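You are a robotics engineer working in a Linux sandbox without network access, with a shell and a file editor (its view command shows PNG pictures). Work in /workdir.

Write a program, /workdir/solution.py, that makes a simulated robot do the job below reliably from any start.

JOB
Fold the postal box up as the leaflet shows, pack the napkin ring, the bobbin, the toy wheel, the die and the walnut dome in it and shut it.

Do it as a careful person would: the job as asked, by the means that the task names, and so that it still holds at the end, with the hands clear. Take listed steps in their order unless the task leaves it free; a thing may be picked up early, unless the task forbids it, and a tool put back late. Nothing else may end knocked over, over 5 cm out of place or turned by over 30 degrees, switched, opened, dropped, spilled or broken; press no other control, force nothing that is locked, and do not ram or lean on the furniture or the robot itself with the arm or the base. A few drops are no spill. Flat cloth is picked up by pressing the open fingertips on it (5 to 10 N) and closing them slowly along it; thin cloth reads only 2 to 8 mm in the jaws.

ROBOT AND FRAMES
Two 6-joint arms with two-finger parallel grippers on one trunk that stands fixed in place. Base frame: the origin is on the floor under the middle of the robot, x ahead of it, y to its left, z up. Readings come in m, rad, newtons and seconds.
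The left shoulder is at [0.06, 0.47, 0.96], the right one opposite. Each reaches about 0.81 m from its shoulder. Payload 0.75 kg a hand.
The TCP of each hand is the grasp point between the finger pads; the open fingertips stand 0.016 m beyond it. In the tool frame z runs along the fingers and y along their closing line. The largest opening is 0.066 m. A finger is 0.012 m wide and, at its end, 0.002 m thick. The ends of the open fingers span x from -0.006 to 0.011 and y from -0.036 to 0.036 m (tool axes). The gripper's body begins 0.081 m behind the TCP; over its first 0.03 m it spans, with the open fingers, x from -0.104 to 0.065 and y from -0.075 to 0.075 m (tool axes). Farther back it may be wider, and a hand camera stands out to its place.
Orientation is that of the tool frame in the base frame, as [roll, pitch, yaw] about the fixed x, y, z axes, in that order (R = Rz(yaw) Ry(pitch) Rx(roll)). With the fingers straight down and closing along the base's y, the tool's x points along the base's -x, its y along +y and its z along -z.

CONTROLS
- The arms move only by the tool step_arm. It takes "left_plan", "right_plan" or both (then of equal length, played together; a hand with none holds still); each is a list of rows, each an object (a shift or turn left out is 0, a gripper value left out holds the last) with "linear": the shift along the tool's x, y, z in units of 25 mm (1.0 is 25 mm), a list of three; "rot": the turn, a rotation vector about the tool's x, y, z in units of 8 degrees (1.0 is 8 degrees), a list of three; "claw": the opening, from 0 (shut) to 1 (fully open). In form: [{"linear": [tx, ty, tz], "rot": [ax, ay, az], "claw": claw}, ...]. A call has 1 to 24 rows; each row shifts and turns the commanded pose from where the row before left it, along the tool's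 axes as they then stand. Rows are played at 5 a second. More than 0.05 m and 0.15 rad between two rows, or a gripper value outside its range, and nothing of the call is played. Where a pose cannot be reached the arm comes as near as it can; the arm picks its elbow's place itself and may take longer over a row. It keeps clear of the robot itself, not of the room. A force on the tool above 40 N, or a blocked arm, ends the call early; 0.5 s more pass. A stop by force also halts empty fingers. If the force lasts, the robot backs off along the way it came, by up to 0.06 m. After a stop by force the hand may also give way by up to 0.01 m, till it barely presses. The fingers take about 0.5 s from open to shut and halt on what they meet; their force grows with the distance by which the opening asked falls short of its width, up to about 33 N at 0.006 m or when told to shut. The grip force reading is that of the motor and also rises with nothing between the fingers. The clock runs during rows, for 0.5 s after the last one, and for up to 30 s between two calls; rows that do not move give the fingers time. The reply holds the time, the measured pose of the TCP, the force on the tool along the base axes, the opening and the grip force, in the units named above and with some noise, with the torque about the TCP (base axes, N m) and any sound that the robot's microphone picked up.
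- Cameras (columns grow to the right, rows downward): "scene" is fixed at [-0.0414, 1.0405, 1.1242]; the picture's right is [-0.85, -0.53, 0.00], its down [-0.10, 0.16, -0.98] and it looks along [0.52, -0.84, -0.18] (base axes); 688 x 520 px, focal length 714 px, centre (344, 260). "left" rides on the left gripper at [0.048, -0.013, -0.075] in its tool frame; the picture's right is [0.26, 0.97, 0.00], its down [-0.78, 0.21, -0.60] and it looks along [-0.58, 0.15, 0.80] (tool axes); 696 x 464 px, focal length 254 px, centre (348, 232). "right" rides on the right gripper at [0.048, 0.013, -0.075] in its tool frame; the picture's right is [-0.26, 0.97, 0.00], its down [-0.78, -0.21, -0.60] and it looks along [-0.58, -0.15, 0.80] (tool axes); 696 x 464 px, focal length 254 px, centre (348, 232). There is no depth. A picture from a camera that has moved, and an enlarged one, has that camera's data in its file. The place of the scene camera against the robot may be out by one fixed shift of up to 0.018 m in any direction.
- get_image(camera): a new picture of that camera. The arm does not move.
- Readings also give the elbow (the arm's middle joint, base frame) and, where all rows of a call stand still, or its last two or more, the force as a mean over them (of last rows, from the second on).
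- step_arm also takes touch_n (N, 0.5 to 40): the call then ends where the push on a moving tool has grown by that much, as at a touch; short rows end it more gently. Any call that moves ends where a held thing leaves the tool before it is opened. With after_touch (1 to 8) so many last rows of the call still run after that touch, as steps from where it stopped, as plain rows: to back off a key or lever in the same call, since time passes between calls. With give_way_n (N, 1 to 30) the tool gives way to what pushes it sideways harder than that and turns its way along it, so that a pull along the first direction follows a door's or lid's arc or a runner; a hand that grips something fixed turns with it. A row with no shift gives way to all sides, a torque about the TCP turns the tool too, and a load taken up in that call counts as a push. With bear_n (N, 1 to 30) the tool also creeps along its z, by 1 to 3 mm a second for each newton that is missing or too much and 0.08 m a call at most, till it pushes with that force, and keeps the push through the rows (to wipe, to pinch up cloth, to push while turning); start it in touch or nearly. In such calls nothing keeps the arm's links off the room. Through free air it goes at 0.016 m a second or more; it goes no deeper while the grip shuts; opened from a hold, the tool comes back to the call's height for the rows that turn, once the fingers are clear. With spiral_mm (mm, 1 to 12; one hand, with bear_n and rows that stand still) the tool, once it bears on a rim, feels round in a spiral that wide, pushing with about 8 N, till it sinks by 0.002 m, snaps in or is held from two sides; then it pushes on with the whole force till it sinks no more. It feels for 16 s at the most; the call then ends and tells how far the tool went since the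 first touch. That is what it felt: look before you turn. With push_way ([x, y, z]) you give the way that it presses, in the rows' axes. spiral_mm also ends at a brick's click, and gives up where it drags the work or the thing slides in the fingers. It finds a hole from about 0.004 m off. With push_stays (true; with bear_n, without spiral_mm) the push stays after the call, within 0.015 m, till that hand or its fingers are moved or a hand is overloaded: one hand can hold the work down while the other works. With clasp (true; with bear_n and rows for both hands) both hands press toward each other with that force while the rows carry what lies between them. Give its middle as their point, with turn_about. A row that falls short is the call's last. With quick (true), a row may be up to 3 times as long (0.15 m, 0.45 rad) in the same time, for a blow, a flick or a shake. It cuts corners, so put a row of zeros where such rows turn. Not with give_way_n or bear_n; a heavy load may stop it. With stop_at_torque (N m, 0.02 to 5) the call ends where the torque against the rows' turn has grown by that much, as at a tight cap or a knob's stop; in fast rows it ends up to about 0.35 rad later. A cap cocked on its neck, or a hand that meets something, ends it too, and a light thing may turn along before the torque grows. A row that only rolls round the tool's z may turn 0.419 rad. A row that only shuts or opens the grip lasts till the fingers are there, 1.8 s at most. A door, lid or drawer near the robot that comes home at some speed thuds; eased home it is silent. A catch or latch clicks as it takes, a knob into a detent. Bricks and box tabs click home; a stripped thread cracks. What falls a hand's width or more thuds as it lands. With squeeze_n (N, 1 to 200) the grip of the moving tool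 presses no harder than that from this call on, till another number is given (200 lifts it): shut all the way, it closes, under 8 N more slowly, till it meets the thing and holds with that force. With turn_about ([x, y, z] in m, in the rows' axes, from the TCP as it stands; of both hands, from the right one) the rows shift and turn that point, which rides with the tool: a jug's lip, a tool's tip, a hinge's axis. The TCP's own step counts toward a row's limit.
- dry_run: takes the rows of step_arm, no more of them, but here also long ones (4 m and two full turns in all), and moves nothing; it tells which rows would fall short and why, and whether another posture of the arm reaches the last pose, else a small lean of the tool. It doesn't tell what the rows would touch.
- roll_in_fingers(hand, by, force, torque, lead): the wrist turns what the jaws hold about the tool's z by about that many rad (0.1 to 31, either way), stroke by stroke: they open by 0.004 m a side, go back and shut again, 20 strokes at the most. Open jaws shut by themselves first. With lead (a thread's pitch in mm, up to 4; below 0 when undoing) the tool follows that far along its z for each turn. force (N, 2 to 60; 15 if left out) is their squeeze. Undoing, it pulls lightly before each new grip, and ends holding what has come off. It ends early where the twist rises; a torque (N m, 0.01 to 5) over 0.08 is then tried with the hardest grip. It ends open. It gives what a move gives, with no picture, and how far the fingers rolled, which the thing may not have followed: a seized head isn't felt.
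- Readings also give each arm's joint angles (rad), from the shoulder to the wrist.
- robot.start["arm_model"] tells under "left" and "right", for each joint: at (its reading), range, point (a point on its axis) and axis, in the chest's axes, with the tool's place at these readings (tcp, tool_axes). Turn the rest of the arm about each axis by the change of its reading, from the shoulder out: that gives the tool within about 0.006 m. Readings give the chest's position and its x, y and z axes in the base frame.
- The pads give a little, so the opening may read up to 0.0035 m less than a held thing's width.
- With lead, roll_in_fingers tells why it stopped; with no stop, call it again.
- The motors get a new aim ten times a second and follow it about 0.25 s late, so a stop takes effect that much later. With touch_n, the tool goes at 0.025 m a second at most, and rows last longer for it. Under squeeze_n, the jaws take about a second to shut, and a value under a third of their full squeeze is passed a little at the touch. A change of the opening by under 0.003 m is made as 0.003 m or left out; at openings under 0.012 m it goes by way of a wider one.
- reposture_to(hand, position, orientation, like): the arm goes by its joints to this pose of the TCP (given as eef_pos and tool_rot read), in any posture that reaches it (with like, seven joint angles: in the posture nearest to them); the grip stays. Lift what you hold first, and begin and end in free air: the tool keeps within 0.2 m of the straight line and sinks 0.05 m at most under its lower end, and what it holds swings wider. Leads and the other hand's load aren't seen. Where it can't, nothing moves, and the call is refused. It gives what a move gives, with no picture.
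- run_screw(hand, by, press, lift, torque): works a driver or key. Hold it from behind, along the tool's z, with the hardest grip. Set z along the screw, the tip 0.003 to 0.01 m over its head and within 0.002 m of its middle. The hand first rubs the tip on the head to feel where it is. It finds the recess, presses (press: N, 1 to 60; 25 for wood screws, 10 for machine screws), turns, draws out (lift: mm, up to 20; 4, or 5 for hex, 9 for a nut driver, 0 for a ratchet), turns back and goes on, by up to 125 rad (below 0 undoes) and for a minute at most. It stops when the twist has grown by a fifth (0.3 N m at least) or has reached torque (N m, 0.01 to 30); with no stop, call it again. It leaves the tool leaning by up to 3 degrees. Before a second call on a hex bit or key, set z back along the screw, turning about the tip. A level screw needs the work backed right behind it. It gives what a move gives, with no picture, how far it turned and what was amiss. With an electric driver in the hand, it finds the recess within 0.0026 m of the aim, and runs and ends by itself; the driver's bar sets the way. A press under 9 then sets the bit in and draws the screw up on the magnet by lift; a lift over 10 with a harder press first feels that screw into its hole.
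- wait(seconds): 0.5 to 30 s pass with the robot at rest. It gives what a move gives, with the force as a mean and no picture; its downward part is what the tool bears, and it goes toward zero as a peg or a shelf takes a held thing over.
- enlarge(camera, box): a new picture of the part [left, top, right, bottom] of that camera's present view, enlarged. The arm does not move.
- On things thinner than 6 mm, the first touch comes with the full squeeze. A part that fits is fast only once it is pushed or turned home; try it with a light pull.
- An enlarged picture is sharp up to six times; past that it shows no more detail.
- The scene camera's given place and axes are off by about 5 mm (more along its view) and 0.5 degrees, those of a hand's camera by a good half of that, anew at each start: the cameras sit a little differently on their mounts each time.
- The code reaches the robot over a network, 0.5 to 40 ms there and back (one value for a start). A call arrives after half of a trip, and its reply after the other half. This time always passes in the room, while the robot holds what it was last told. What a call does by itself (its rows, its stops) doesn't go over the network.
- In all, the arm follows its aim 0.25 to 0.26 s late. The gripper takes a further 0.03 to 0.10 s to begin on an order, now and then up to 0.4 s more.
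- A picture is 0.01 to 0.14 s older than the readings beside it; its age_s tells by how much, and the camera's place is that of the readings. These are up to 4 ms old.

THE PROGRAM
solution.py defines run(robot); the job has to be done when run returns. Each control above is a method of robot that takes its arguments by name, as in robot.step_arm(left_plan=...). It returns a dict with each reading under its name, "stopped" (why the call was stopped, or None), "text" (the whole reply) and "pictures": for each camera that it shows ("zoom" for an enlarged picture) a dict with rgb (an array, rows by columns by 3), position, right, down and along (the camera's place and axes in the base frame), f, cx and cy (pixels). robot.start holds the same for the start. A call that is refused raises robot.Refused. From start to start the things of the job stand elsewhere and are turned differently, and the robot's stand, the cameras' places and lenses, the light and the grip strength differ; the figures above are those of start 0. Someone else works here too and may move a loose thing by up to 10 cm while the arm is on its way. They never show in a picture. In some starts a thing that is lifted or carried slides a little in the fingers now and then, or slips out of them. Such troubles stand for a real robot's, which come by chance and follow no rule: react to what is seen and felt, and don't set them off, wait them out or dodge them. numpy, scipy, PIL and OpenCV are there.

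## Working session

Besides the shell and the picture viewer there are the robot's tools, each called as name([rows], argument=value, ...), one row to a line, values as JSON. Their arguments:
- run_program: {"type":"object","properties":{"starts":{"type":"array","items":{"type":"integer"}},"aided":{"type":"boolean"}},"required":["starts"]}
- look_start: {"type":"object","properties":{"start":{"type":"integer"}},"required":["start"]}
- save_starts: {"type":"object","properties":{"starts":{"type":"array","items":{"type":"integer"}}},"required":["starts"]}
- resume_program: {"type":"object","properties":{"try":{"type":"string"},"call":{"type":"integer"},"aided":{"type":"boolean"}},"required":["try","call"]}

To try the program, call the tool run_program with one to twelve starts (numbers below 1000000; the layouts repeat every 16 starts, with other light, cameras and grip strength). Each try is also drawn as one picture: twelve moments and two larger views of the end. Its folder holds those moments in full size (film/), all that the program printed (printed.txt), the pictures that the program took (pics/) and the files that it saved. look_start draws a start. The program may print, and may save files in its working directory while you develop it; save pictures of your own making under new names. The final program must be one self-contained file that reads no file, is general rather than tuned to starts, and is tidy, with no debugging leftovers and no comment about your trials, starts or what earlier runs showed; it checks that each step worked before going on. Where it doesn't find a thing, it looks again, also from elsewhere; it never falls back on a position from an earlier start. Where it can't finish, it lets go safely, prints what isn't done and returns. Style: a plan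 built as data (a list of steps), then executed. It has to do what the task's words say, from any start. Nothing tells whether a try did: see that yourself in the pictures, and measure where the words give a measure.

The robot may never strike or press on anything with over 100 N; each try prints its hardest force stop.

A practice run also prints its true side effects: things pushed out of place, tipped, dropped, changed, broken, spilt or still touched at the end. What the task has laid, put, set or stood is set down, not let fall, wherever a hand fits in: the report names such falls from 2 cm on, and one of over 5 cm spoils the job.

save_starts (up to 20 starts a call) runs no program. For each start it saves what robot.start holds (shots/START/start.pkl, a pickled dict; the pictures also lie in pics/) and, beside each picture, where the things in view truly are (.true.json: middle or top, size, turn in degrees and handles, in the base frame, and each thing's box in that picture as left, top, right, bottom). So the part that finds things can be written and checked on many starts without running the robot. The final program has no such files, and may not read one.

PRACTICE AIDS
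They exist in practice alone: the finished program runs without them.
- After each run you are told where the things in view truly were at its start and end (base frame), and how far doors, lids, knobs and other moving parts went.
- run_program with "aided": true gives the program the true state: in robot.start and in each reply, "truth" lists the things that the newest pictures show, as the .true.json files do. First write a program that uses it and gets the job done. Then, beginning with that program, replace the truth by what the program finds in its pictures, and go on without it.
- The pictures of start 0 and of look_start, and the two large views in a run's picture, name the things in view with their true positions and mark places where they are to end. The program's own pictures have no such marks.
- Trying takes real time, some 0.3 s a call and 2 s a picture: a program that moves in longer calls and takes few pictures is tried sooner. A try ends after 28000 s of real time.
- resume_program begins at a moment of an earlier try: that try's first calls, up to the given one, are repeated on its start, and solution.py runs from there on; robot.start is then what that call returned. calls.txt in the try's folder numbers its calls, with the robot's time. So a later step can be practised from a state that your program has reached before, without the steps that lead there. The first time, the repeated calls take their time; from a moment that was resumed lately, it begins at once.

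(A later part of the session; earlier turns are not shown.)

```bash
cd /workdir; cat src/d_arm.py src/f_world.py
```

```text
# ---------------------------------------------------------------- the arms

JOINTS = [0, 1, 3, 4, 5, 6]     # the six real joints among the seven readings
STIFFNESS = np.array([140, 265, 250, 55, 170, 24])              # N m / rad
DRAG = np.array([2, 20, 7, 3, 5, 3]) * 1e-3                     # lag of a joint that moves on, rad
PRESSED_DRAG = np.array([2, 10, 5, 3, 5, 3]) * 1e-3             # the same while a press takes the arm's weight
PRESSED_BIAS = np.array([0, 16, -6, 0, 0, 0]) * 1e-3
OPEN = 0.066                    # largest opening
TIP = np.array([2.75, 0, 16]) * MM                              # between the fingertips, tool frame


def shoulder(hand):
    return np.array([0.06, 0.47 if hand == "left" else -0.47, 0.96])


def forward(hand, q):
    """TCP, tool axes and Jacobian at these joint angles."""
    s = -1 if hand == "left" else 1
    p, R, points, spin = shoulder(hand), np.eye(3), [], []
    links = ((0, 0, 0), (0.06, 0, 0.3), (0, 0, 0.3), (0, 0, 0), (0, 0, 0), (0, 0, 0.2))
    for angle, axis, link in zip(q, (s * UP, Y_, Y_, s * UP, Y_, s * UP), links):
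        points.append(p)
        spin.append(R @ axis)
        R = R @ turn(axis * angle)
        p = p + R @ link
    return p, R, np.vstack([np.cross(spin, p - np.array(points)).T, np.array(spin).T])


def inverse(hand, p, R):
    """Joint angles (elbow up, wrist bent down) for tool poses; NaN where they are out of reach."""
    s = -1 if hand == "left" else 1
    w = p - 0.2 * R[..., 2] - shoulder(hand)
    r = np.hypot(w[..., 0], w[..., 1])
    far, upper, bend = np.hypot(r, w[..., 2]), np.hypot(0.06, 0.3), np.arctan2(0.06, 0.3)
    with np.errstate(invalid="ignore"):
        lift = np.arctan2(r, w[..., 2]) - np.arccos((upper ** 2 + far ** 2 - 0.09) / (2 * upper * far)) - bend
        elbow = np.pi - np.arccos((upper ** 2 + 0.09 - far ** 2) / (0.6 * upper)) + bend
    waist = np.arctan2(w[..., 1], w[..., 0])
    cw, sw, ce, se = np.cos(waist), np.sin(waist), np.cos(lift + elbow), np.sin(lift + elbow)
    forearm = np.stack([np.stack(row, -1) for row in (
        (cw * ce, sw * ce, -se), (-sw, cw, 0 * cw), (cw * se, sw * se, ce))], -2)
    M = forearm @ R
    return np.stack([s * waist, lift, elbow, s * np.arctan2(M[..., 1, 2], M[..., 0, 2]),
                     np.arccos(np.clip(M[..., 2, 2], -1, 1)), s * np.arctan2(M[..., 2, 1], -M[..., 2, 0])], -1)


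def force_of(J, lag):
    """The force that a lag of the three big joints stands for."""
    return np.linalg.solve(J[:3, :3].T, (STIFFNESS * lag)[:3])


class Arm:
    """One arm: its readings, its calibration, and moves that allow for its joints' friction."""

    def __init__(self, robot, hand, errors):
        self.robot, self.hand = robot, hand
        self.errors = errors    # joint offsets, tool shift, base shift, and what is left over near here
        self.clicked = False
        self.read(robot.start)
        sag = self.q[[1, 2, 4]].sum() - np.pi                   # the hand starts out told to point straight down
        self.command = forward(hand, (self.q - sag * np.array([0, 0.65, 0.3, 0, 0.05, 0])) * [1, 1, 1, 0, 1, 1])[:2]
        self.goal = self.q.copy()
        self.opening = OPEN
        self.sense = np.zeros(6)                                # the way that each joint last moved
        self.bias = np.array([0, -18, 0, 0, 0, 0]) * 1e-3       # lag that is left in free air
        self.trim = np.zeros(6)                                 # lag that is left under a press
        self.boost = 0.0                                        # force that a press has fallen short by
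        self.travel = 0.0
        self.eased = 0                                          # how often a pinning press was too hard and was eased
        self.mount = nominal_mount(hand)
        self.load = None                                        # the name and the width of what it carries
        self.other = None                                       # the other arm
        self.view = None                                        # a view with the open fingers in it

    def read(self, reply):
        h = self.hand
        R = Rotation.from_euler("xyz", reply[h + "_tool_rot"]).as_matrix()
        self.q = inverse(h, np.array(reply[h + "_eef_pos"]), R)
        joints = np.array(reply[h + "_joint angles"])[JOINTS]
        if not np.abs(self.q - joints).max() < 0.02:
            self.q = joints
        self.force = np.array(reply.get(h + "_mean force", reply[h + "_force"]))
        self.torque = np.array(reply[h + "_wrist_torque"])
        self.width = reply[h + "_grip_width"]
        self.squeeze = reply[h + "_finger_force"]
        self.clicked |= bool(re.search("heard:.*click", reply["text"]))

    def pose(self, q=None):
        """Best estimate of the true TCP and tool axes."""
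        e = self.errors
        p, R, _ = forward(self.hand, (self.q if q is None else q) + e[:6])
        return p + R @ e[6:9] + e[9:12] + e[12:15], turn(e[15:18]) @ R

    def tip(self, finger=0):
        """Where a fingertip (1 or -1 along the tool's y), or the point between them, is."""
        p, R = self.pose()
        return p + R @ (TIP + Y_ * finger * self.width / 2)

    def joints_for(self, p, R):
        e = self.errors
        R = turn(-e[15:18]) @ R
        return inverse(self.hand, p - R @ e[6:9] - e[9:12] - e[12:15], R) - e[:6]

    def rows(self, q, opening, force=0.0, finger=0, shove=np.zeros(3)):
        """Rows that lead on to these joint angles, with what friction and a press on a fingertip ask for."""
        change = q - self.goal
        self.sense = np.clip(self.sense + change / 0.002, -1, 1)
        self.travel += np.abs(change).max()
        self.goal = q
        _, R, J = forward(self.hand, q)
        lever = R @ (TIP + Y_ * finger * self.width / 2)
        aim = q + self.bias + self.trim + DRAG * self.sense
        if force:
            load = -J.T @ np.r_[UP, cross(lever, UP)] / STIFFNESS
            aim = q + self.bias + min(force / 14, 1) * PRESSED_BIAS + PRESSED_DRAG * self.sense + self.trim
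            aim += load * force + load * (self.boost + force_of(J, self.trim)[2]) * [1, 1, 1, 0, 0, 0]
        aim += J.T @ np.r_[shove, cross(lever, shove)] / STIFFNESS
        return self.rows_to(*forward(self.hand, aim)[:2], opening)

    def rows_to(self, p, R, opening):
        (p0, R0), rows = self.command, []
        shift, spin = p - p0, turn_of(R0.T @ R)
        n = int(max(np.linalg.norm(shift) / 0.049, np.linalg.norm(spin) / 0.145)) + 1
        for k in range(n):
            rows.append({"linear": (R0.T @ shift / n / 0.025).tolist(), "rot": (spin / n / (8 * DEG)).tolist()})
            if opening != self.opening:
                rows[-1]["claw"] = float(np.clip((self.opening + (opening - self.opening) * (k + 1) / n) / OPEN, 0, 1))
            R0 = R0 @ turn(spin / n)
        self.command, self.opening = (p, R), opening
        return rows

    def send(self, rows, **options):
        """Play rows and give the row that they were stopped in, if any. A stop leaves both arms without their aims."""
        reply, other = self.robot.step_arm(**{self.hand + "_plan": rows}, **options), self.other
        self.read(reply)
        other.read(reply)
        stopped, aim = reply["stopped"], other.command
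        if stopped:
            self.goal, self.opening = self.q.copy(), self.width
            for arm in (self, other):
                arm.command = forward(arm.hand, arm.q)[:2]
        if self.load and (self.width < self.load[1] - 5 * MM or "left the tool" in (stopped or "")):
            name, self.load = self.load[0], None
            raise Failed(f"the {name} slipped out")
        if not stopped:
            return None
        if "left the tool" not in stopped:
            if f"({other.hand} hand)" not in stopped or other.eased > 2:
                other.goal = other.q.copy()
                raise Stopped(f"a move of the {self.hand} arm was {stopped}")
            other.eased, aim = other.eased + 1, raised(aim, 3 * MM)
        other.send(other.rows_to(*aim, other.opening))
        row = re.search(r"row (\d+)", stopped)
        return int(row[1]) if row else len(rows)

    def play(self, path, **options):
        """Go through a list of aims. Card that leaves the fingers is no reason to stay stopped."""
        path = list(path)
        while path:
            rows, ends = [], []
            while len(ends) < len(path) and len(rows) < 19:
                rows += self.rows(*path[len(ends)])
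                ends.append(len(rows))
            row = self.send(rows, **options)
            del path[:len(ends) if row is None else np.searchsorted(ends, row)]

    def line(self, poses, opening, step, spin):
        """Joint angles and openings along straight lines through poses, each (p, R) or (p, R, opening)."""
        (p0, R0), o0, path = self.pose(self.goal), self.opening, []
        for p, R, *given in poses:
            o = given[0] if given else o0 if opening is None else opening
            w = turn_of(R0.T @ R)
            n = int(max(np.linalg.norm(p - p0) / step, np.linalg.norm(w) / spin)) + 1
            for t in np.arange(1, n + 1) / n:
                q = self.joints_for(p0 + (p - p0) * t, R0 @ turn(w * t))
                if np.isnan(q).any():
                    raise Failed(f"out of the {self.hand} arm's reach")
                path.append((q, o if t == 1 else o0 + (o - o0) * t))
            p0, R0, o0 = p, R, o
        return path

    def learn(self, start):
        """After a move in free air, take the lag that is left into the joints' bias."""
        if np.linalg.norm(self.pose(self.goal)[0] - self.pose()[0]) > 0.028:
            self.command, self.goal = forward(self.hand, self.q)[:2], self.q.copy()
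            raise Failed(f"the {self.hand} arm fell short")
        moved = (np.abs(self.q - start) > 0.004) & (np.abs(self.sense) == 1)
        self.bias += np.where(moved, 0.8, 0.5) * np.clip(self.goal - self.q, -0.03, 0.03)
        self.bias = np.clip(self.bias, -0.045, 0.045)

    def move(self, poses, opening=None, step=6 * MM, spin=3 * DEG, rest=1, free=False, **options):
        """Go along straight lines through true tool poses."""
        start, path = self.q, self.line(poses, opening, step, spin)
        self.trim, self.boost = np.zeros(6), 0.0
        self.play(path + path[-1:] * rest, **options)
        if free:
            self.learn(start)

    def press(self, poses, force, finger=0, opening=None, step=6 * MM, spin=3 * DEG, shove=np.zeros(3), **options):
        """Go through poses while a fingertip bears down; what is amiss is made up for in the next call."""
        if not self.trim.any():
            self.sense[1:3] = 0
        qs, openings = zip(*self.line(poses, opening, step, spin))
        if openings[-1] != self.opening:                        # the fingers answer a row sooner than the arm
            qs, openings = qs + qs[-1:], (self.opening,) + openings
        self.play([(q, o, force, finger, shove) for q, o in zip(qs, openings)], **options)
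        self.adapt(force)

    def trace(self, poses, finger, shove, most=14.0, **options):
        """Go through poses against a load on a fingertip; what the arm is off by is made up for in the next call."""
        path = [(self.joints_for(p, R), opening, 0, finger, shove) for p, R, opening in poses]
        if np.isnan([step[0] for step in path]).any():
            raise Failed(f"out of the {self.hand} arm's reach")
        self.play(path + path[-1:], **options)
        self.trim = self.trim + 0.5 * (self.goal - self.q)
        self.trim *= min(1, most / np.linalg.norm(force_of(forward(self.hand, self.q)[2], self.trim)))

    def insist(self, pose, finger, shove, within=2 * MM, tries=3):
        """Keep at a pose till the fingertip is there."""
        for _ in range(tries):
            if np.linalg.norm(pose[0] + pose[1] @ (TIP + Y_ * finger * self.width / 2) - self.tip(finger)) < within:
                break
            self.trace([pose], finger, shove)

    def bear(self, pose, force, finger=0, shares=(0.5, 0.85, 1)):
        """Build up a press at one pose. What the resting joints' friction holds back comes once they move."""
        for share in shares:
            self.press([pose], force * share, finger)
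            self.boost = min(self.boost, 3)
            if self.force[2] > force - 2:
                break

    def adapt(self, force):
        J, miss = forward(self.hand, self.q)[2], self.goal - self.q
        miss -= np.linalg.lstsq(J, np.eye(6)[2] * (J[2] @ miss), rcond=0.01)[0]
        self.trim = np.clip(self.trim + 0.6 * miss, -0.06, 0.06)
        self.boost = np.clip(self.boost + 0.6 * (force - self.force[2]), -14, 14)

    def swing(self, postures, opening=None):
        """A move by the joints, in free air."""
        corners = np.array([self.goal, *np.atleast_2d(postures)])
        if np.isnan(corners).any():
            raise Failed(f"out of the {self.hand} arm's reach")
        start, self.trim = self.q, np.zeros(6)
        way = np.r_[0, np.cumsum((np.abs(np.diff(corners, axis=0)) * [1, 1, 1, 0.6, 0.6, 0.6]).max(1) + 1e-9)]
        n = int(way[-1] / 0.07) + 2
        at = way[-1] * (1 - np.cos(np.pi * np.r_[1:n + 1, n] / n)) / 2
        opening = self.opening if opening is None else opening
        self.play([(np.array([np.interp(s, way, joint) for joint in corners.T]), opening) for s in at])
        self.learn(start)

    def settle(self, p, R, within=0.8 * MM, tries=3):
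        """Come to rest at a pose in free air."""
        for _ in range(tries):
            self.move([(p, R)], free=True)
            now, axes_now = self.pose()
            if np.linalg.norm(now - p) < within and np.linalg.norm(turn_of(axes_now @ R.T)) < 0.7 * DEG:
                break

    def grip(self, opening, **options):
        for _ in range(2):
            if self.send([{"linear": [0, 0, 0], "claw": opening / OPEN}, {"linear": [0, 0, 0]}], **options) is None:
                break
        self.opening = opening


# ---------------------------------------------------------------- what the robot knows

LOCAL = np.r_[[0.7 * MM] * 3, [0.2 * DEG] * 3]                  # pose error that changes from place to place
ARM_ERRORS = np.r_[np.array([1.2, 0.6, 0.9, 3.5, 2, 3]) * DEG, [1 * MM] * 3, [2.5 * MM] * 3, LOCAL]
HANDS = ("left", "right")
SIGHT = unit([-0.13, 0, 1])                                     # where a hand camera sees clear of the fingers
ITEMS = {"napkin ring": (42, 28), "bobbin": (34, 32), "toy wheel": (41, 20), "die": (30, 30),
         "walnut dome": (40, 28)}                               # width and height, mm


def arm_covariance(hand):
    """The covariance of an arm's errors. Its joints' offsets turn the hand far more than they shift it."""
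    P, J = np.diag(ARM_ERRORS ** 2), forward(hand, np.array([0.7, 0.6, 1.4, 0, 1.1, 0.7]))[2][:3]
    shift = np.c_[J, np.zeros((3, 12))]
    return P - P @ shift.T @ np.linalg.solve(shift @ P @ shift.T + np.eye(3) * (5 * MM) ** 2, shift @ P)


def box_frame(place):
    """Origin and axes of the box frame for a place (x, y, heading), or for many."""
< truncated lines 288-301 >
...[at[:2], floor], corner=radius)


def spreads(angles, free, spread):
    """How far each panel may be from where it is believed to be."""
    loose = {NAMES[k] for name in free for k in CARRIED[name]} | {name for name in angles if abs(angles[name]) > 4 * DEG}
    return np.array([spread if name in free else 4 if "ear" in name and PANELS[name]["parent"] in loose else
                     1.2 if name in loose else 0.4 for name in NAMES[1:]]) * DEG


class World:
    """The arms, the box and the things round it; one filter follows the arms' errors and the box's place."""

    def __init__(self, robot):
        self.robot = robot
        self.x = np.zeros(39)
        self.P = block_diag(*map(arm_covariance, HANDS), np.zeros((3, 3)))
        self.arms = {hand: Arm(robot, hand, self.x[18 * k:18 * k + 18]) for k, hand in enumerate(HANDS)}
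        self.arms["left"].other, self.arms["right"].other = self.arms["right"], self.arms["left"]
        self.angles = dict.fromkeys(NAMES[1:], 0.0)
        self.table = None                                       # the top as a solid
        self.fixed = list(ROBOT)                                # solids to keep clear of
        self.items = {}                                         # x, y and turn of each thing that lies on the table
        self.packed = {}                                        # the same of each that lies in the box

    @property
    def place(self):
        return self.x[36:]

    def to_base(self, pose):
        t, B = box_frame(self.place)
        return (t + B @ pose[0], B @ pose[1], *pose[2:])

    def to_box(self, pose):
        t, B = box_frame(self.place)
        return ((pose[0] - t) @ B, B.T @ pose[1], *pose[2:])

    def point_in_box(self, at):
        t, B = box_frame(self.place)
        return (at - t) @ B

    def boxed(self, at):
        """Whether a place of the table lies between the box's four walls."""
        return self.angles["back wall"] > 45 * DEG and np.abs(self.point_in_box(np.r_[at[:2], 0])[:2]).max() < 0.078

    def disturbed(self, shift=5 * MM, spin=2 * DEG):
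        """The box may have moved by about so much."""
        self.P[36:, 36:] += np.diag([shift, shift, spin]) ** 2

    def shift(self, place):
        """The box, and what is in it, has gone to another place."""
        local = {name: self.point_in_box(np.r_[at[:2], 0]) for name, at in self.packed.items()}
        self.place[:] = place
        for name, at in local.items():
            self.packed[name][:2] = self.to_base((at, np.eye(3)))[0][:2]

    def camera(self, hand, pose=None):
        """Where a hand's camera is, or would be at a pose of the tool."""
        arm = self.arms[hand]
        p, R = pose[:2] if pose else arm.pose()
        return p + R @ arm.mount[0], R @ arm.mount[1]

    def picture(self, hand):
        return self.robot.get_image(camera=hand)["pictures"][hand]

    def fit(self, hand, view, angles, free=(), spread=8):
        """Fit the card's silhouette in a hand's picture. Gives the fit and what the filter needs to take it in."""
        arm, k = self.arms[hand], 18 * HANDS.index(hand)
        keep, arm.travel, near = np.exp(-arm.travel / 0.7), 0.0, slice(k + 12, k + 18)
        self.x[near] *= keep
        self.P[near] *= keep
        self.P[:, near] *= keep
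        self.P[near, near] += np.diag(LOCAL ** 2) * (1 - keep ** 2)
        (p, R), (t, B), c = arm.pose(), box_frame(self.place), self.camera(hand)[0]
        H, lever = np.zeros((6, 39)), np.eye(6)
        lever[:3, 3:] = -skew(c - p)
        H[:, k:k + 6], H[:, near] = lever @ forward(hand, arm.q)[2], lever
        H[:3, k + 6:k + 9], H[:3, k + 9:k + 12] = R, np.eye(3)
        H[0, 36] = H[1, 37] = H[5, 38] = -1
        H[:3, 38] = -cross(UP, c - t)
        H = np.vstack([B.T @ H[:3], B.T @ H[3:]])
        prior = np.diag(np.r_[np.zeros(6), spreads(angles, free, spread)] ** 2)
        prior[:6, :6] = S = H @ self.P @ H.T + np.diag([0.2 * MM] * 3 + [0.05 * DEG] * 3) ** 2
        fit = view.fit(*self.to_box(self.camera(hand)), angles, prior)
        return fit and dict(fit, gain=self.P @ H.T @ np.linalg.inv(S), prior=S)

    def take_in(self, fit):
        self.x += fit["gain"] @ fit["x"][:6]
        self.P -= fit["gain"] @ (fit["prior"] - fit["cov"][:6, :6]) @ fit["gain"].T
        self.angles = fit["angles"]

    # ---- moves in free air

    def obstacles(self, hand, but=None, arms=True, thick=4 * MM):
        """All solids that this arm has to keep clear of; with no thickness given to the card, the box is left out."""
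        t, B = box_frame(self.place)
        solids = [(t + B @ c, B @ R, half, 0) for c, R, half, _ in panel_solids(self.angles, thick)]
        solids = self.fixed + (solids + [item_solid(*item) for item in self.packed.items()]) * (thick > 0)
        solids += [item_solid(name, at) for name, at in self.items.items() if name != but]
        return solids + self.other_arm(hand) * arms

    def other_arm(self, hand):
        other = self.arms[hand].other
        links = link_points(other.hand, other.q, *other.pose())
        return [block(at - 0.035, at + 0.035) for at in links] + hand_solids(*other.pose(), other.width)

    def crowded(self, hand, pose):
        """Whether the other arm is in the way of a hand that goes to this pose."""
        return distance(placed(BODY, *pose[:2]), self.other_arm(hand)).min() < 0.05

    def gaps(self, hand, p, R, opening):
        """How far the arm stays from everything at each of these tool poses."""
        solids = self.obstacles(hand)
        pts = np.concatenate([placed(BODY, p, R), fingers_at(p, R, opening)], -2)
        links = link_points(hand, np.nan_to_num(self.arms[hand].joints_for(p, R)), p, R)
        return np.minimum(np.minimum(distance(pts, solids), pts[..., 2] - TABLE).min(-1),
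                          distance(links, solids).min(-1) - 0.035)

    def travel(self, hand, pose):
        """Bring a hand to a pose (p, R, opening) of the base frame, over whatever stands between."""
        arm = self.arms[hand]
        start, end = arm.goal, arm.joints_for(*pose[:2])
        if np.isnan(end).any():
            raise Failed(f"out of the {hand} arm's reach")
        best = None
        for up in (0, 0.12, 0.25, 0.4, 0.6, 0.85):
            for back in (0, 0.35, 0.7)[:3 if up else 1]:
                lift = up * np.array([0, -1, back, 0, 0.3 * back, 0])
                corners = np.array([start, start + lift, end + lift, end])
                qs = np.vstack([np.linspace(a, b, int(np.abs(b - a).max() / 0.06) + 2)
                                for a, b in zip(corners, corners[1:])])
                p, R = (np.array(part) for part in zip(*map(arm.pose, qs)))
                gaps = self.gaps(hand, p, R, max(arm.width, pose[2]))
                ends = np.minimum(gaps[0] + 0.3 * np.linalg.norm(p - p[0], axis=1),
                                  gaps[-1] + 0.3 * np.linalg.norm(p - p[-1], axis=1))
                short = (np.minimum(ends - 3 * MM, 35 * MM) - gaps).max()
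                if best is None or short < best[0] - 2 * MM:
                    best = short, gaps.min() - min(gaps[0], gaps[-1], 0), corners[1:]
            if best[0] <= 0:
                break
        if best[1] < -2 * MM:
            raise Failed(f"the {hand} arm has no free way")
        arm.swing(best[2], pose[2])

    def ferry(self, hand, name, start, end, lowest):
        """Carry a thing between two holds, round the raised lid and no higher than need be; it ends at a least height."""
        arm, solids = self.arms[hand], self.obstacles(hand, name)
        (p0, R0), (p1, R1), ups = start, end, np.array([15, 28, 42, 53]) * MM
        spin = wrap(np.arctan2(*(R1 @ R0.T)[1::-1, 0]))
        tip0, tip1, ts = p0 + R0 @ TIP, p1 + R1 @ TIP, np.linspace(0, 1, 25)[:, None]
        side, best = cross(UP, unit(tip1 - tip0 + 1e-6)), (-9, None)
        for bulge, whole in product((0, 0.06, -0.06, 0.12, -0.12, 0.2, -0.2), (0, -np.sign(spin))):
            tips = tip0 + (tip1 - tip0) * ts + side * bulge * np.sin(np.pi * ts)
            R = box_frame(ts * UP * (spin + 2 * np.pi * whole))[1] @ R0
            p = tips - R @ TIP + ups[:, None, None] * UP
            load = tips * [1, 1, 0] + (TABLE + ups[:, None, None] + 0.034) * UP
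            gaps = np.min([distance(placed(BODY, p, R), solids).min(2) - 0.012, distance(load, solids) - 0.034,
                           distance(fingers_at(p, R, arm.width), solids).min(2) - 0.005], 0)
            k = np.minimum(gaps, 0.005).argmax(0)
            k[-1] = max(k[-1], np.searchsorted(ups, lowest))
            k = np.max([np.pad(k, 2, "edge")[n:n + len(k)] for n in range(5)], 0), np.arange(len(k))
            q = arm.joints_for(p[k], R)
            if joint_margin(q) > -0.05 and np.abs(q[-1] - arm.joints_for(p[k][-1], R1)).max() < 0.1:
                score = min(gaps[k].min(), 0.004) - 0.01 * abs(bulge) - 0.002 * abs(whole)
                best = max(best, (score, list(zip(p[k], R))), key=lambda option: option[0])
        if best[0] < -0.012:
            raise Failed(f"there is no way to carry the {name}")
        arm.move(best[1][:1], step=8 * MM, rest=0)
        arm.move(best[1][2::2], step=25 * MM, spin=8 * DEG, free=True)

    def rest(self, hand):
        """Draw an arm back over the robot's deck."""
        if np.linalg.norm(self.arms[hand].pose()[0] - rest_pose(hand)[0]) > 0.03:
            self.travel(hand, rest_pose(hand))

    def vantages(self, hand, target, reach, tilts, lowest=0.0):
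        """Tool poses from which a hand's camera sees a point from so far, with how far the joints have to go."""
        arm = self.arms[hand]
        sights = [leaning(tilt * DEG, level(side * DEG)) for tilt in tilts for side in range(0, 360, 30 if tilt else 360)]
        clear = axes(SIGHT, arm.mount[1][:, 0]).T
        R = np.array([axes(sight, level(yaw * DEG)) @ clear for sight in sights for yaw in range(0, 360, 20)])
        p = target - reach * R @ SIGHT - R @ arm.mount[0]
        q = arm.joints_for(p, R)
        far = (np.abs(q - arm.goal) * [1, 1, 1, 0.5, 0.5, 0.5]).max(1)
        i = np.flatnonzero((joint_margin(q[:, None]) > 0.08) & (p[:, 2] > lowest))
        i = i[self.gaps(hand, p[i], R[i], OPEN) > 0.025] if len(i) else i
        return [((p[k], R[k], OPEN), far[k]) for k in i[np.argsort(far[i])]]

    # ---- looking at the box

    def explain(self, hand, view, free, spread):
        """The better of two fits: from the believed angles, and from those that cover most of the card."""
        fit = self.fit(hand, view, self.angles, free, spread)
        if free and (spread > 5 or not (fit and fit["sound"])):
            camera = (fit["c"], fit["R"]) if fit and fit["sound"] else self.to_box(self.camera(hand))
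            angles = view.scan(*camera, fit["angles"] if fit and fit["sound"] else self.angles, list(free))
            other = self.fit(hand, view, angles, free, 8)
            if other and (not fit or (other["sound"], other["cover"] - 150) > (fit["sound"], fit["cover"])):
                return other
        return fit

    def match(self, hand, view, free=(), spread=8, searches=((0.04, 9), (0.14, 45))):
        """Take in what a picture shows of the box, searching for it if need be. Tells whether it was made out."""
        fit, kept = self.explain(hand, view, free, spread), (self.place.copy(), self.P.copy())
        for span, swing in searches:
            if fit and fit["sound"]:
                break
            score, place = search_box(view, *self.camera(hand), self.angles, kept[0], span, swing)
            if score > 0.25:
                self.shift(place)
                self.disturbed(12 * MM, 4 * DEG)
                fit = self.explain(hand, view, free, spread)
                if not (fit and fit["sound"] and fit["count"] > 70):
                    self.shift(kept[0])
                    fit, self.P = None, kept[1].copy()
        seen(self, hand, fit, free)
        if fit and fit["sound"]:
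            self.take_in(fit)
        return bool(fit and fit["sound"])

    def look(self, hand, free=(), held=()):
        """Check and refine the box's place from where the hand is; held are the bodies in its fingers."""
        view, was = View(self.picture(hand)), self.place.copy()
        view.hide(grown(view.drawn(*self.camera(hand), held), 10))
        if not self.match(hand, view, free, 3):
            card, ground = view.cover(*self.to_box(self.camera(hand)), self.angles)
            if ground > 0.12 * card + 1000:
                raise Moved("the box is not where it was")
        if np.linalg.norm((self.place - was) * [1, 1, 0.15]) > 0.022:
            raise Moved("the box has moved")

    def viewpoints(self, hand, free):
        """Poses to see the box from, first those that tell most about its place and these panels' angles."""
        arm, options, (t, B) = self.arms[hand], [], box_frame(self.place)
        pts = edge_points(self.angles, np.isin(EDGE_PANEL, CARRIED[free[-1]] if free else range(8)))[0]
        screens = [((c - t) @ B, B.T @ R, *size) for c, R, *size in self.fixed + self.other_arm(hand)]
        sweep = [block((-0.3, -0.08, 0), (0.1, 0.08, 0.22), B, t)] * ("lid" in free)
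        for reach in (0.24, 0.32):
            near = self.vantages(hand, t + B @ pts.mean(0) * 0.8, reach, (0, 18, 36, 52), TABLE + 0.11)
            near = [(pose, far) for pose, far in near if distance(fingers_at(*pose), sweep).min() > 0][:130]
            for pose, far in near[:10] + near[10::3]:
                camera = self.to_box(self.camera(hand, pose))
                options.append((arm.view.doubt(*camera, self.angles, free, screens) + 0.8 * far, pose))
        return sorted(options, key=lambda option: option[0])

    def inspect(self, hand, free=()):
        """Measure the box's place and these panels' angles, from elsewhere and with the other hand if need be."""
        tried = []
        for attempt, hand in enumerate([hand, hand, self.arms[hand].other.hand, hand]):
            if attempt:
                self.rest(self.arms[hand].other.hand)
            if attempt == 3:
                self.rest(hand)
                self.search_scene()
            options = [option for option in self.viewpoints(hand, free)
                       if all(np.linalg.norm(option[1][0] - at) > 0.1 for at in tried[-2:] * (attempt < 3))]
            if options:
                self.travel(hand, options[0][1])
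                tried.append(options[0][1][0])
                if measure(self, hand, free, options[0][0]):
                    return
        raise Failed("the box can't be made out")

    def search_scene(self):
        """Find the box anew with the scene camera."""
        view = View(self.picture("scene"))
        score, place = search_box(view, *stated_camera(view.pic), self.angles, self.place, 0.9, 180)
        if score < 0.2:
            raise Failed("the box is not to be seen")
        self.shift(place)
        self.disturbed(40 * MM, 8 * DEG)
```

run_program(starts=[1,2,3,4,5,6], aided=true)

```text
start 1: the program ran to its end; ended at 1333 s after 706 calls; force stops 0; side effects: none; picture: runs/091_start1/film.png
truly, at the start (base frame, m): postal box middle [0.262, -0.194, 0.741], turned 120.0 degrees; napkin ring middle [0.415, 0.015, 0.754], turned -128.0 degrees; postal box inside top [0.26, -0.195, 0.743], turned 120.0 degrees; bobbin middle [0.496, 0.049, 0.756], turned -125.0 degrees; toy wheel middle [0.463, -0.054, 0.75], turned -127.0 degrees; die middle [0.575, -0.016, 0.755], turned -102.0 degrees; walnut dome middle [0.571, -0.095, 0.754], turned -138.0 degrees; postal box front wall middle [0.356, -0.141, 0.741], turned to -0.0 degrees (shut 90.0, open 0.0); postal box left front ear middle [0.408, -0.229, 0.741], turned to -0.0 degrees (shut 90.0, open 0.0); postal box wall top middle [0.377, -0.129, 0.741], turned to -0.0 degrees (shut 90.0, open 0.0); postal box inner wall middle [0.399, -0.116, 0.741], turned to 0.0 degrees (shut 90.0, open 0.0); leaflet middle [0.423, -0.413, 0.873], turned -132.0 degrees; postal box left side middle [0.313, -0.284, 0.741], turned to 0.0 degrees (shut 90.0, open 0.0); postal box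 right front ear middle [0.306, -0.05, 0.741], turned to -0.0 degrees (shut 90.0, open 0.0); postal box right side middle [0.21, -0.105, 0.741], turned to 0.0 degrees (shut 90.0, open 0.0); postal box left back ear middle [0.219, -0.337, 0.741], turned to 0.0 degrees (shut 90.0, open 0.0)
truly, at the end (base frame, m): postal box middle [0.38, -0.061, 0.741], turned 131.0 degrees; napkin ring middle [0.236, -0.404, 0.754], turned -24.0 degrees; postal box inside top [0.379, -0.062, 0.743], turned 131.0 degrees; bobbin middle [0.58, -0.174, 0.756], turned 175.0 degrees; toy wheel middle [0.64, -0.122, 0.75], turned -128.0 degrees; die middle [0.638, 0.083, 0.755], turned -104.0 degrees; walnut dome middle [0.571, -0.095, 0.754], turned -138.0 degrees; leaflet middle [0.423, -0.413, 0.873], turned -132.0 degrees; brass corner pin middle [0.518, 0.378, 0.788], turned -135.0 degrees; postal box left lid wing middle [0.281, -0.272, 0.742], turned to 0.2 degrees (shut 90.0, open 0.0); brass corner pin middle [0.552, 0.412, 0.788], turned -135.0 degrees; brass corner pin middle [0.552, 0.344, 0.788], turned -135.0 degrees; postal box lid flap middle [0.147, -0.265, 0.741], turned to 0.0 degrees (shut 90.0, open 0.0); brass corner pin middle [0.586, 0.378, 0.788], turned -135.0 degrees
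truly, parts that move: postal box front wall turns from 90 (shut) to 0 (open) degrees: -0 at the start, -2.8 to 2.3 on the way, 0.9 at the end; postal box left front ear turns from 90 (shut) to 0 (open) degrees: -0 at the start, -38.3 to 153.8 on the way, 79.6 at the end; postal box wall top turns from 90 (shut) to 0 (open) degrees: -0 at the start, -0.3 to 158 on the way, 85.5 at the end; postal box inner wall turns from 90 (shut) to 0 (open) degrees: 0 at the start, -1.4 to 15 on the way, 1.4 at the end; postal box left side turns from 90 (shut) to 0 (open) degrees: 0 at the start, 0 to 151.4 on the way, 83.3 at the end; postal box right front ear turns from 90 (shut) to 0 (open) degrees: -0 at the start, -26.4 to 155.8 on the way, 80.6 at the end; postal box right side turns from 90 (shut) to 0 (open) degrees: 0 at the start, 0 to 147.9 on the way, 83.2 at the end; postal box left back ear turns from 90 (shut) to 0 (open) degrees: 0 at the start, -38.7 to 153.5 on the way, 77.6 at the end

start 2: the program ran to its end; ended at 1655 s after 852 calls; force stops 1, the hardest at 50 N; side effects: none; picture: runs/091_start2/film.png
truly, at the start (base frame, m): postal box middle [0.293, -0.206, 0.741], turned 138.0 degrees; napkin ring middle [0.449, 0.036, 0.754], turned -128.0 degrees; postal box inside top [0.292, -0.207, 0.743], turned 138.0 degrees; bobbin middle [0.49, 0.09, 0.756], turned -117.0 degrees; toy wheel middle [0.46, -0.045, 0.75], turned -143.0 degrees; die middle [0.545, -0.037, 0.755], turned -132.0 degrees; walnut dome middle [0.59, -0.097, 0.754], turned -157.0 degrees; leaflet middle [0.411, -0.426, 0.873], turned -135.0 degrees; postal box left side middle [0.369, -0.275, 0.741], turned to 0.0 degrees (shut 90.0, open 0.0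); postal box left front ear middle [0.444, -0.194, 0.741], turned to -0.0 degrees (shut 90.0, open 0.0); postal box right front ear middle [0.292, -0.055, 0.741], turned to -0.0 degrees (shut 90.0, open 0.0); postal box left back ear middle [0.296, -0.355, 0.741], turned to 0.0 degrees (shut 90.0, open 0.0); postal box inner wall middle [0.4, -0.089, 0.741], turned to 0.0 degrees (shut 90.0, open 0.0); postal box wall top middle [0.383, -0.107, 0.741], turned to 0.0 degrees (shut 90.0, open 0.0); postal box front wall middle [0.366, -0.126, 0.741], turned to -0.0 degrees (shut 90.0, open 0.0); postal box back wall middle [0.22, -0.286, 0.741], turned to -0.0 degrees (shut 90.0, open 0.0)
truly, at the end (base frame, m): postal box middle [0.383, -0.059, 0.741], turned 143.0 degrees; napkin ring middle [0.391, -0.107, 0.757], turned 159.0 degrees; postal box inside top [0.382, -0.06, 0.743], turned 143.0 degrees; bobbin middle [0.549, -0.096, 0.756], turned 173.0 degrees; toy wheel middle [0.622, -0.166, 0.75], turned -159.0 degrees; die middle [0.238, -0.373, 0.755], turned 32.0 degrees; walnut dome middle [0.59, -0.097, 0.754], turned -157.0 degrees; leaflet middle [0.411, -0.426, 0.873], turned -135.0 degrees; postal box lid flap middle [0.226, -0.268, 0.862], turned to 43.0 degrees (shut 90.0, open 0.0); postal box left lid wing middle [0.331, -0.253, 0.811], turned to 96.6 degrees (shut 90.0, open 0.0); postal box lid middle [0.266, -0.214, 0.796], turned to 31.0 degrees (shut 90.0, open 0.0); postal box right lid wing middle [0.208, -0.161, 0.811], turned to 84.2 degrees (shut 90.0, open 0.0)
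truly, parts that move: postal box left side turns from 90 (shut) to 0 (open) degrees: 0 at the start, 0 to 152 on the way, 88.7 at the end; postal box left front ear turns from 90 (shut) to 0 (open) degrees: -0 at the start, -40.5 to 153.9 on the way, 89.7 at the end; postal box right front ear turns from 90 (shut) to 0 (open) degrees: -0 at the start, -33.1 to 157.6 on the way, 89.9 at the end; postal box left back ear turns from 90 (shut) to 0 (open) degrees: 0 at the start, -41 to 150.2 on the way, 79.2 at the end; postal box inner wall turns from 90 (shut) to 0 (open) degrees: 0 at the start, 0 to 116.6 on the way, 95.3 at the end; postal box wall top turns from 90 (shut) to 0 (open) degrees: 0 at the start, -0.4 to 84.8 on the way, 83.7 at the end; postal box front wall turns from 90 (shut) to 0 (open) degrees: -0 at the start, -0.8 to 91 on the way, 89.4 at the end; postal box back wall turns from 90 (shut) to 0 (open) degrees: -0 at the start, -2.4 to 26.8 on the way, 6.3 at the end

start 3: the program ran to its end; ended at 1400 s after 860 calls; force stops 0; side effects: none; picture: runs/091_start3/film.png
truly, at the start (base frame, m): postal box middle [0.255, -0.203, 0.741], turned 140.0 degrees; napkin ring middle [0.468, 0.046, 0.754], turned -119.0 degrees; postal box inside top [0.254, -0.204, 0.743], turned 140.0 degrees; bobbin middle [0.523, 0.001, 0.756], turned -124.0 degrees; toy wheel middle [0.474, -0.061, 0.75], turned -117.0 degrees; die middle [0.605, -0.07, 0.755], turned -96.0 degrees; walnut dome middle [0.562, -0.12, 0.754], turned -128.0 degrees; leaflet middle [0.421, -0.423, 0.873], turned -136.0 degrees; postal box left side middle [0.334, -0.269, 0.741], turned to 0.0 degrees (shut 90.0, open 0.0); postal box left back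 ear middle [0.265, -0.352, 0.741], turned to 0.0 degrees (shut 90.0, open 0.0); postal box left front ear middle [0.405, -0.184, 0.741], turned to -0.0 degrees (shut 90.0, open 0.0); postal box right front ear middle [0.247, -0.052, 0.741], turned to -0.0 degrees (shut 90.0, open 0.0); postal box inner wall middle [0.356, -0.082, 0.741], turned to 0.0 degrees (shut 90.0, open 0.0); postal box wall top middle [0.34, -0.101, 0.741], turned to 0.0 degrees (shut 90.0, open 0.0); postal box back wall middle [0.185, -0.286, 0.741], turned to -0.0 degrees (shut 90.0, open 0.0); postal box left lid wing middle [0.189, -0.427, 0.741], turned to 0.0 degrees (shut 90.0, open 0.0)
truly, at the end (base frame, m): postal box middle [0.338, -0.163, 0.741], turned 141.0 degrees; napkin ring middle [0.595, 0.136, 0.754], turned -120.0 degrees; postal box inside top [0.337, -0.164, 0.743], turned 141.0 degrees; bobbin middle [0.637, -0.137, 0.756], turned -139.0 degrees; toy wheel middle [0.538, 0.191, 0.75], turned -57.0 degrees; die middle [0.605, -0.07, 0.755], turned -96.0 degrees; walnut dome middle [0.562, -0.12, 0.754], turned -128.0 degrees; leaflet middle [0.421, -0.423, 0.873], turned -136.0 degrees; postal box left lid wing middle [0.274, -0.387, 0.742], turned to 0.2 degrees (shut 90.0, open 0.0); postal box left back ear middle [0.338, -0.301, 0.762], turned to -11.6 degrees (shut 90.0, open 0.0); postal box lid flap middle [0.141, -0.402, 0.742], turned to 0.0 degrees (shut 90.0, open 0.0); postal box lid middle [0.204, -0.326, 0.742], turned to -0.0 degrees (shut 90.0, open 0.0); brass corner pin middle [0.518, 0.378, 0.788], turned -135.0 degrees; brass corner pin middle [0.552, 0.412, 0.788], turned -135.0 degrees; postal box back wall middle [0.269, -0.246, 0.742], turned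 to 0.0 degrees (shut 90.0, open 0.0); brass corner pin middle [0.552, 0.344, 0.788], turned -135.0 degrees
truly, parts that move: postal box left side turns from 90 (shut) to 0 (open) degrees: 0 at the start, 0 to 149.7 on the way, 84.7 at the end; postal box left back ear turns from 90 (shut) to 0 (open) degrees: 0 at the start, -32.5 to 0.3 on the way, -11.6 at the end; postal box left front ear turns from 90 (shut) to 0 (open) degrees: -0 at the start, -32 to 0.4 on the way, -11.3 at the end; postal box right front ear turns from 90 (shut) to 0 (open) degrees: -0 at the start, -38.2 to 155 on the way, 78.3 at the end; postal box inner wall turns from 90 (shut) to 0 (open) degrees: 0 at the start, 0 to 0 on the way, -0 at the end; postal box wall top turns from 90 (shut) to 0 (open) degrees: 0 at the start, 0 to 0 on the way, -0 at the end; postal box back wall turns from 90 (shut) to 0 (open) degrees: -0 at the start, -0.7 to 0.3 on the way, 0 at the end; postal box left lid wing turns from 90 (shut) to 0 (open) degrees: 0 at the start, 0 to 0.2 on the way, 0.2 at the end

start 4: the program ran to its end; ended at 1105 s after 583 calls; force stops 0; side effects: none; picture: runs/091_start4/film.png
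truly, at the start (base frame, m): postal box middle [0.295, -0.21, 0.741], turned 130.0 degrees; napkin ring middle [0.428, 0.033, 0.754], turned -147.0 degrees; postal box inside top [0.294, -0.211, 0.743], turned 130.0 degrees; bobbin middle [0.492, 0.074, 0.756], turned -161.0 degrees; toy wheel middle [0.491, -0.021, 0.75], turned -155.0 degrees; die middle [0.563, -0.118, 0.755], turned -114.0 degrees; walnut dome middle [0.592, -0.06, 0.754], turned -144.0 degrees; leaflet middle [0.407, -0.428, 0.873], turned -133.0 degrees; postal box left side middle [0.361, -0.289, 0.741], turned to 0.0 degrees (shut 90.0, open 0.0); postal box left front ear middle [0.446, -0.218, 0.741], turned to -0.0 degrees (shut 90.0, open 0.0); postal box left back ear middle [0.279, -0.358, 0.742], turned to 0.0 degrees (shut 90.0, open 0.0); postal box right front ear middle [0.313, -0.06, 0.741], turned to -0.0 degrees (shut 90.0, open 0.0); postal box front wall middle [0.378, -0.14, 0.741], turned to 0.0 degrees (shut 90.0, open 0.0); postal box wall top middle [0.397, -0.124, 0.741], turned to 0.0 degrees (shut 90.0, open 0.0); postal box inner wall middle [0.416, -0.109, 0.741], turned to 0.0 degrees (shut 90.0, open 0.0); postal box back wall middle [0.212, -0.28, 0.741], turned to -0.0 degrees (shut 90.0, open 0.0)
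truly, at the end (base frame, m): postal box middle [0.369, -0.038, 0.741], turned 133.0 degrees; napkin ring middle [0.553, 0.158, 0.754], turned -149.0 degrees; postal box inside top [0.368, -0.039, 0.743], turned 133.0 degrees; bobbin middle [0.56, -0.193, 0.756], turned 109.0 degrees; toy wheel middle [0.631, -0.154, 0.75], turned -170.0 degrees; die middle [0.563, -0.118, 0.755], turned -114.0 degrees; walnut dome middle [0.592, -0.06, 0.754], turned -144.0 degrees; leaflet middle [0.407, -0.428, 0.873], turned -133.0 degrees; brass corner pin middle [0.518, 0.378, 0.788], turned -135.0 degrees; brass corner pin middle [0.552, 0.412, 0.788], turned -135.0 degrees; postal box left lid wing middle [0.277, -0.253, 0.742], turned to 0.1 degrees (shut 90.0, open 0.0); brass corner pin middle [0.552, 0.344, 0.788], turned -135.0 degrees; postal box lid flap middle [0.144, -0.251, 0.742], turned to 0.2 degrees (shut 90.0, open 0.0); brass corner pin middle [0.586, 0.378, 0.788], turned -135.0 degrees
truly, parts that move: postal box left side turns from 90 (shut) to 0 (open) degrees: 0 at the start, 0 to 150.2 on the way, 82.8 at the end; postal box left front ear turns from 90 (shut) to 0 (open) degrees: -0 at the start, -32 to 151.5 on the way, 79.2 at the end; postal box left back ear turns from 90 (shut) to 0 (open) degrees: 0 at the start, -32.3 to 157.3 on the way, 81.7 at the end; postal box right front ear turns from 90 (shut) to 0 (open) degrees: -0 at the start, -29.5 to 157.5 on the way, 81.6 at the end; postal box front wall turns from 90 (shut) to 0 (open) degrees: 0 at the start, -3.2 to 3.2 on the way, 1.1 at the end; postal box wall top turns from 90 (shut) to 0 (open) degrees: 0 at the start, -0.2 to 158.9 on the way, 84.1 at the end; postal box inner wall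 turns from 90 (shut) to 0 (open) degrees: 0 at the start, -4.9 to 14.7 on the way, 1.3 at the end; postal box back wall turns from 90 (shut) to 0 (open) degrees: -0 at the start, -0.9 to 0.5 on the way, -0 at the end

start 5: the program ran to its end; ended at 1272 s after 804 calls; force stops 0; side effects: none; picture: runs/091_start5/film.png
truly, at the start (base frame, m): postal box middle [0.314, -0.273, 0.741], turned 130.0 degrees; napkin ring middle [0.455, 0.01, 0.754], turned -165.0 degrees; postal box inside top [0.312, -0.274, 0.743], turned 130.0 degrees; bobbin middle [0.572, -0.046, 0.756], turned -160.0 degrees; toy wheel middle [0.501, -0.078, 0.75], turned -154.0 degrees; die middle [0.609, -0.084, 0.755], turned -137.0 degrees; walnut dome middle [0.552, -0.155, 0.754], turned -124.0 degrees; leaflet middle [0.445, -0.469, 0.873], turned -135.0 degrees; postal box left front ear middle [0.464, -0.281, 0.741], turned to -0.0 degrees (shut 90.0, open 0.0); postal box left side middle [0.38, -0.352, 0.741], turned to 0.0 degrees (shut 90.0, open 0.0); postal box front wall middle [0.397, -0.203, 0.741], turned to -0.0 degrees (shut 90.0, open 0.0); postal box wall top middle [0.416, -0.187, 0.741], turned to 0.0 degrees (shut 90.0, open 0.0); postal box inner wall middle [0.435, -0.172, 0.741], turned to 0.0 degrees (shut 90.0, open 0.0); postal box left back ear middle [0.297, -0.421, 0.741], turned to 0.0 degrees (shut 90.0, open 0.0); postal box right front ear middle [0.332, -0.123, 0.741], turned to -0.0 degrees (shut 90.0, open 0.0); postal box back wall middle [0.23, -0.342, 0.741], turned to -0.0 degrees (shut 90.0, open 0.0)
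truly, at the end (base frame, m): postal box middle [0.377, -0.138, 0.741], turned 145.0 degrees; napkin ring middle [0.536, 0.075, 0.754], turned -156.0 degrees; postal box inside top [0.376, -0.139, 0.743], turned 145.0 degrees; bobbin middle [0.657, -0.224, 0.756], turned -175.0 degrees; toy wheel middle [0.583, -0.236, 0.75], turned 176.0 degrees; die middle [0.609, -0.084, 0.755], turned -137.0 degrees; walnut dome middle [0.601, -0.169, 0.754], turned -125.0 degrees; leaflet middle [0.445, -0.47, 0.873], turned -135.0 degrees; postal box lid flap middle [0.201, -0.393, 0.741], turned to 0.0 degrees (shut 90.0, open 0.0); postal box left lid wing middle [0.333, -0.367, 0.742], turned to 0.2 degrees (shut 90.0, open 0.0); postal box lid middle [0.257, -0.312, 0.742], turned to -0.2 degrees (shut 90.0, open 0.0); postal box left back ear middle [0.391, -0.277, 0.763], turned to -18.5 degrees (shut 90.0, open 0.0); postal box right lid wing middle [0.179, -0.261, 0.742], turned to 0.2 degrees (shut 90.0, open 0.0); postal box back wall middle [0.316, -0.227, 0.742], turned to 0.1 degrees (shut 90.0, open 0.0)
truly, parts that move: postal box left front ear turns from 90 (shut) to 0 (open) degrees: -0 at the start, -41.8 to 0.3 on the way, -18.1 at the end; postal box left side turns from 90 (shut) to 0 (open) degrees: 0 at the start, 0 to 151.8 on the way, 87.7 at the end; postal box front wall turns from 90 (shut) to 0 (open) degrees: -0 at the start, -0 to 0.6 on the way, 0.2 at the end; postal box wall top turns from 90 (shut) to 0 (open) degrees: 0 at the start, 0 to 0 on the way, 0 at the end; postal box inner wall turns from 90 (shut) to 0 (open) degrees: 0 at the start, 0 to 0 on the way, -0 at the end; postal box left back ear turns from 90 (shut) to 0 (open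) degrees: 0 at the start, -42.4 to 0.3 on the way, -18.5 at the end; postal box right front ear turns from 90 (shut) to 0 (open) degrees: -0 at the start, -47.7 to 154.9 on the way, 79.5 at the end; postal box back wall turns from 90 (shut) to 0 (open) degrees: -0 at the start, -1.3 to 0.4 on the way, 0.1 at the end

start 6: the program ran to its end; ended at 1181 s after 626 calls; force stops 1, the hardest at 40 N; side effects: post box inner is still touched; post box left side is still touched; picture: runs/091_start6/film.png
truly, at the start (base frame, m): postal box middle [0.271, -0.194, 0.741], turned 127.0 degrees; napkin ring middle [0.447, -0.059, 0.754], turned -137.0 degrees; postal box inside top [0.27, -0.195, 0.743], turned 127.0 degrees; bobbin middle [0.453, 0.067, 0.756], turned -118.0 degrees; toy wheel middle [0.491, -0.11, 0.75], turned -134.0 degrees; die middle [0.597, -0.049, 0.755], turned -134.0 degrees; walnut dome middle [0.56, -0.086, 0.754], turned -141.0 degrees; leaflet middle [0.42, -0.425, 0.873], turned -135.0 degrees; postal box right front ear middle [0.298, -0.045, 0.741], turned to -0.0 degrees (shut 90.0, open 0.0); postal box left side middle [0.332, -0.277, 0.741], turned to 0.0 degrees (shut 90.0, open 0.0); postal box left front ear middle [0.421, -0.211, 0.741], turned to -0.0 degrees (shut 90.0, open 0.0); postal box inner wall middle [0.398, -0.1, 0.741], turned to 0.0 degrees (shut 90.0, open 0.0); postal box wall top middle [0.378, -0.114, 0.741], turned to -0.0 degrees (shut 90.0, open 0.0); postal box front wall middle [0.358, -0.129, 0.741], turned to -0.0 degrees (shut 90.0, open 0.0); postal box left back ear middle [0.246, -0.34, 0.741], turned to 0.0 degrees (shut 90.0, open 0.0); postal box back wall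 middle [0.184, -0.258, 0.741], turned to -0.0 degrees (shut 90.0, open 0.0)
truly, at the end (base frame, m): postal box middle [0.276, -0.538, 1.031], turned -157.0 degrees; napkin ring middle [0.627, -0.151, 0.754], turned -137.0 degrees; postal box inside top [0.275, -0.54, 1.033], turned -157.0 degrees; bobbin middle [0.556, -0.165, 0.756], turned -163.0 degrees; toy wheel middle [0.265, -0.408, 0.75], turned 151.0 degrees; die middle [0.597, -0.049, 0.755], turned -134.0 degrees; walnut dome middle [0.56, -0.086, 0.754], turned -141.0 degrees; postal box left front ear middle [0.287, -0.441, 1.061], turned to 90.4 degrees (shut 90.0, open 0.0); postal box left side middle [0.313, -0.513, 1.104], turned to 87.1 degrees (shut 90.0, open 0.0); postal box inner wall middle [0.249, -0.462, 1.026], turned to 117.1 degrees (shut 90.0, open 0.0); postal box wall top middle [0.234, -0.453, 1.036], turned to 51.8 degrees (shut 90.0, open 0.0); postal box front wall middle [0.252, -0.453, 1.02], turned to 90.6 degrees (shut 90.0, open 0.0); postal box right front ear middle [0.215, -0.472, 0.983], turned to 90.4 degrees (shut 90.0, open 0.0); postal box left back ear middle [0.306, -0.604, 1.114], turned to 75.2 degrees (shut 90.0, open 0.0); postal box right side middle [0.206, -0.559, 0.987], turned to 87.3 degrees (shut 90.0, open 0.0); postal box back wall middle [0.28, -0.639, 1.068], turned to 21.9 degrees (shut 90.0, open 0.0)
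truly, parts that move: postal box right front ear turns from 90 (shut) to 0 (open) degrees: -0 at the start, -29 to 155.5 on the way, 90.4 at the end; postal box left side turns from 90 (shut) to 0 (open) degrees: 0 at the start, 0 to 150.2 on the way, 87.1 at the end; postal box left front ear turns from 90 (shut) to 0 (open) degrees: -0 at the start, -32.4 to 157.4 on the way, 90.4 at the end; postal box inner wall turns from 90 (shut) to 0 (open) degrees: 0 at the start, -0.1 to 130.2 on the way, 117.1 at the end; postal box wall top turns from 90 (shut) to 0 (open) degrees: -0 at the start, -0.4 to 71 on the way, 51.8 at the end; postal box front wall turns from 90 (shut) to 0 (open) degrees: -0 at the start, -5.1 to 90.7 on the way, 90.6 at the end; postal box left back ear turns from 90 (shut) to 0 (open) degrees: 0 at the start, -32.8 to 145.4 on the way, 75.2 at the end; postal box back wall turns from 90 (shut) to 0 (open) degrees: -0 at the start, -2.3 to 21.9 on the way, 21.9 at the end
```

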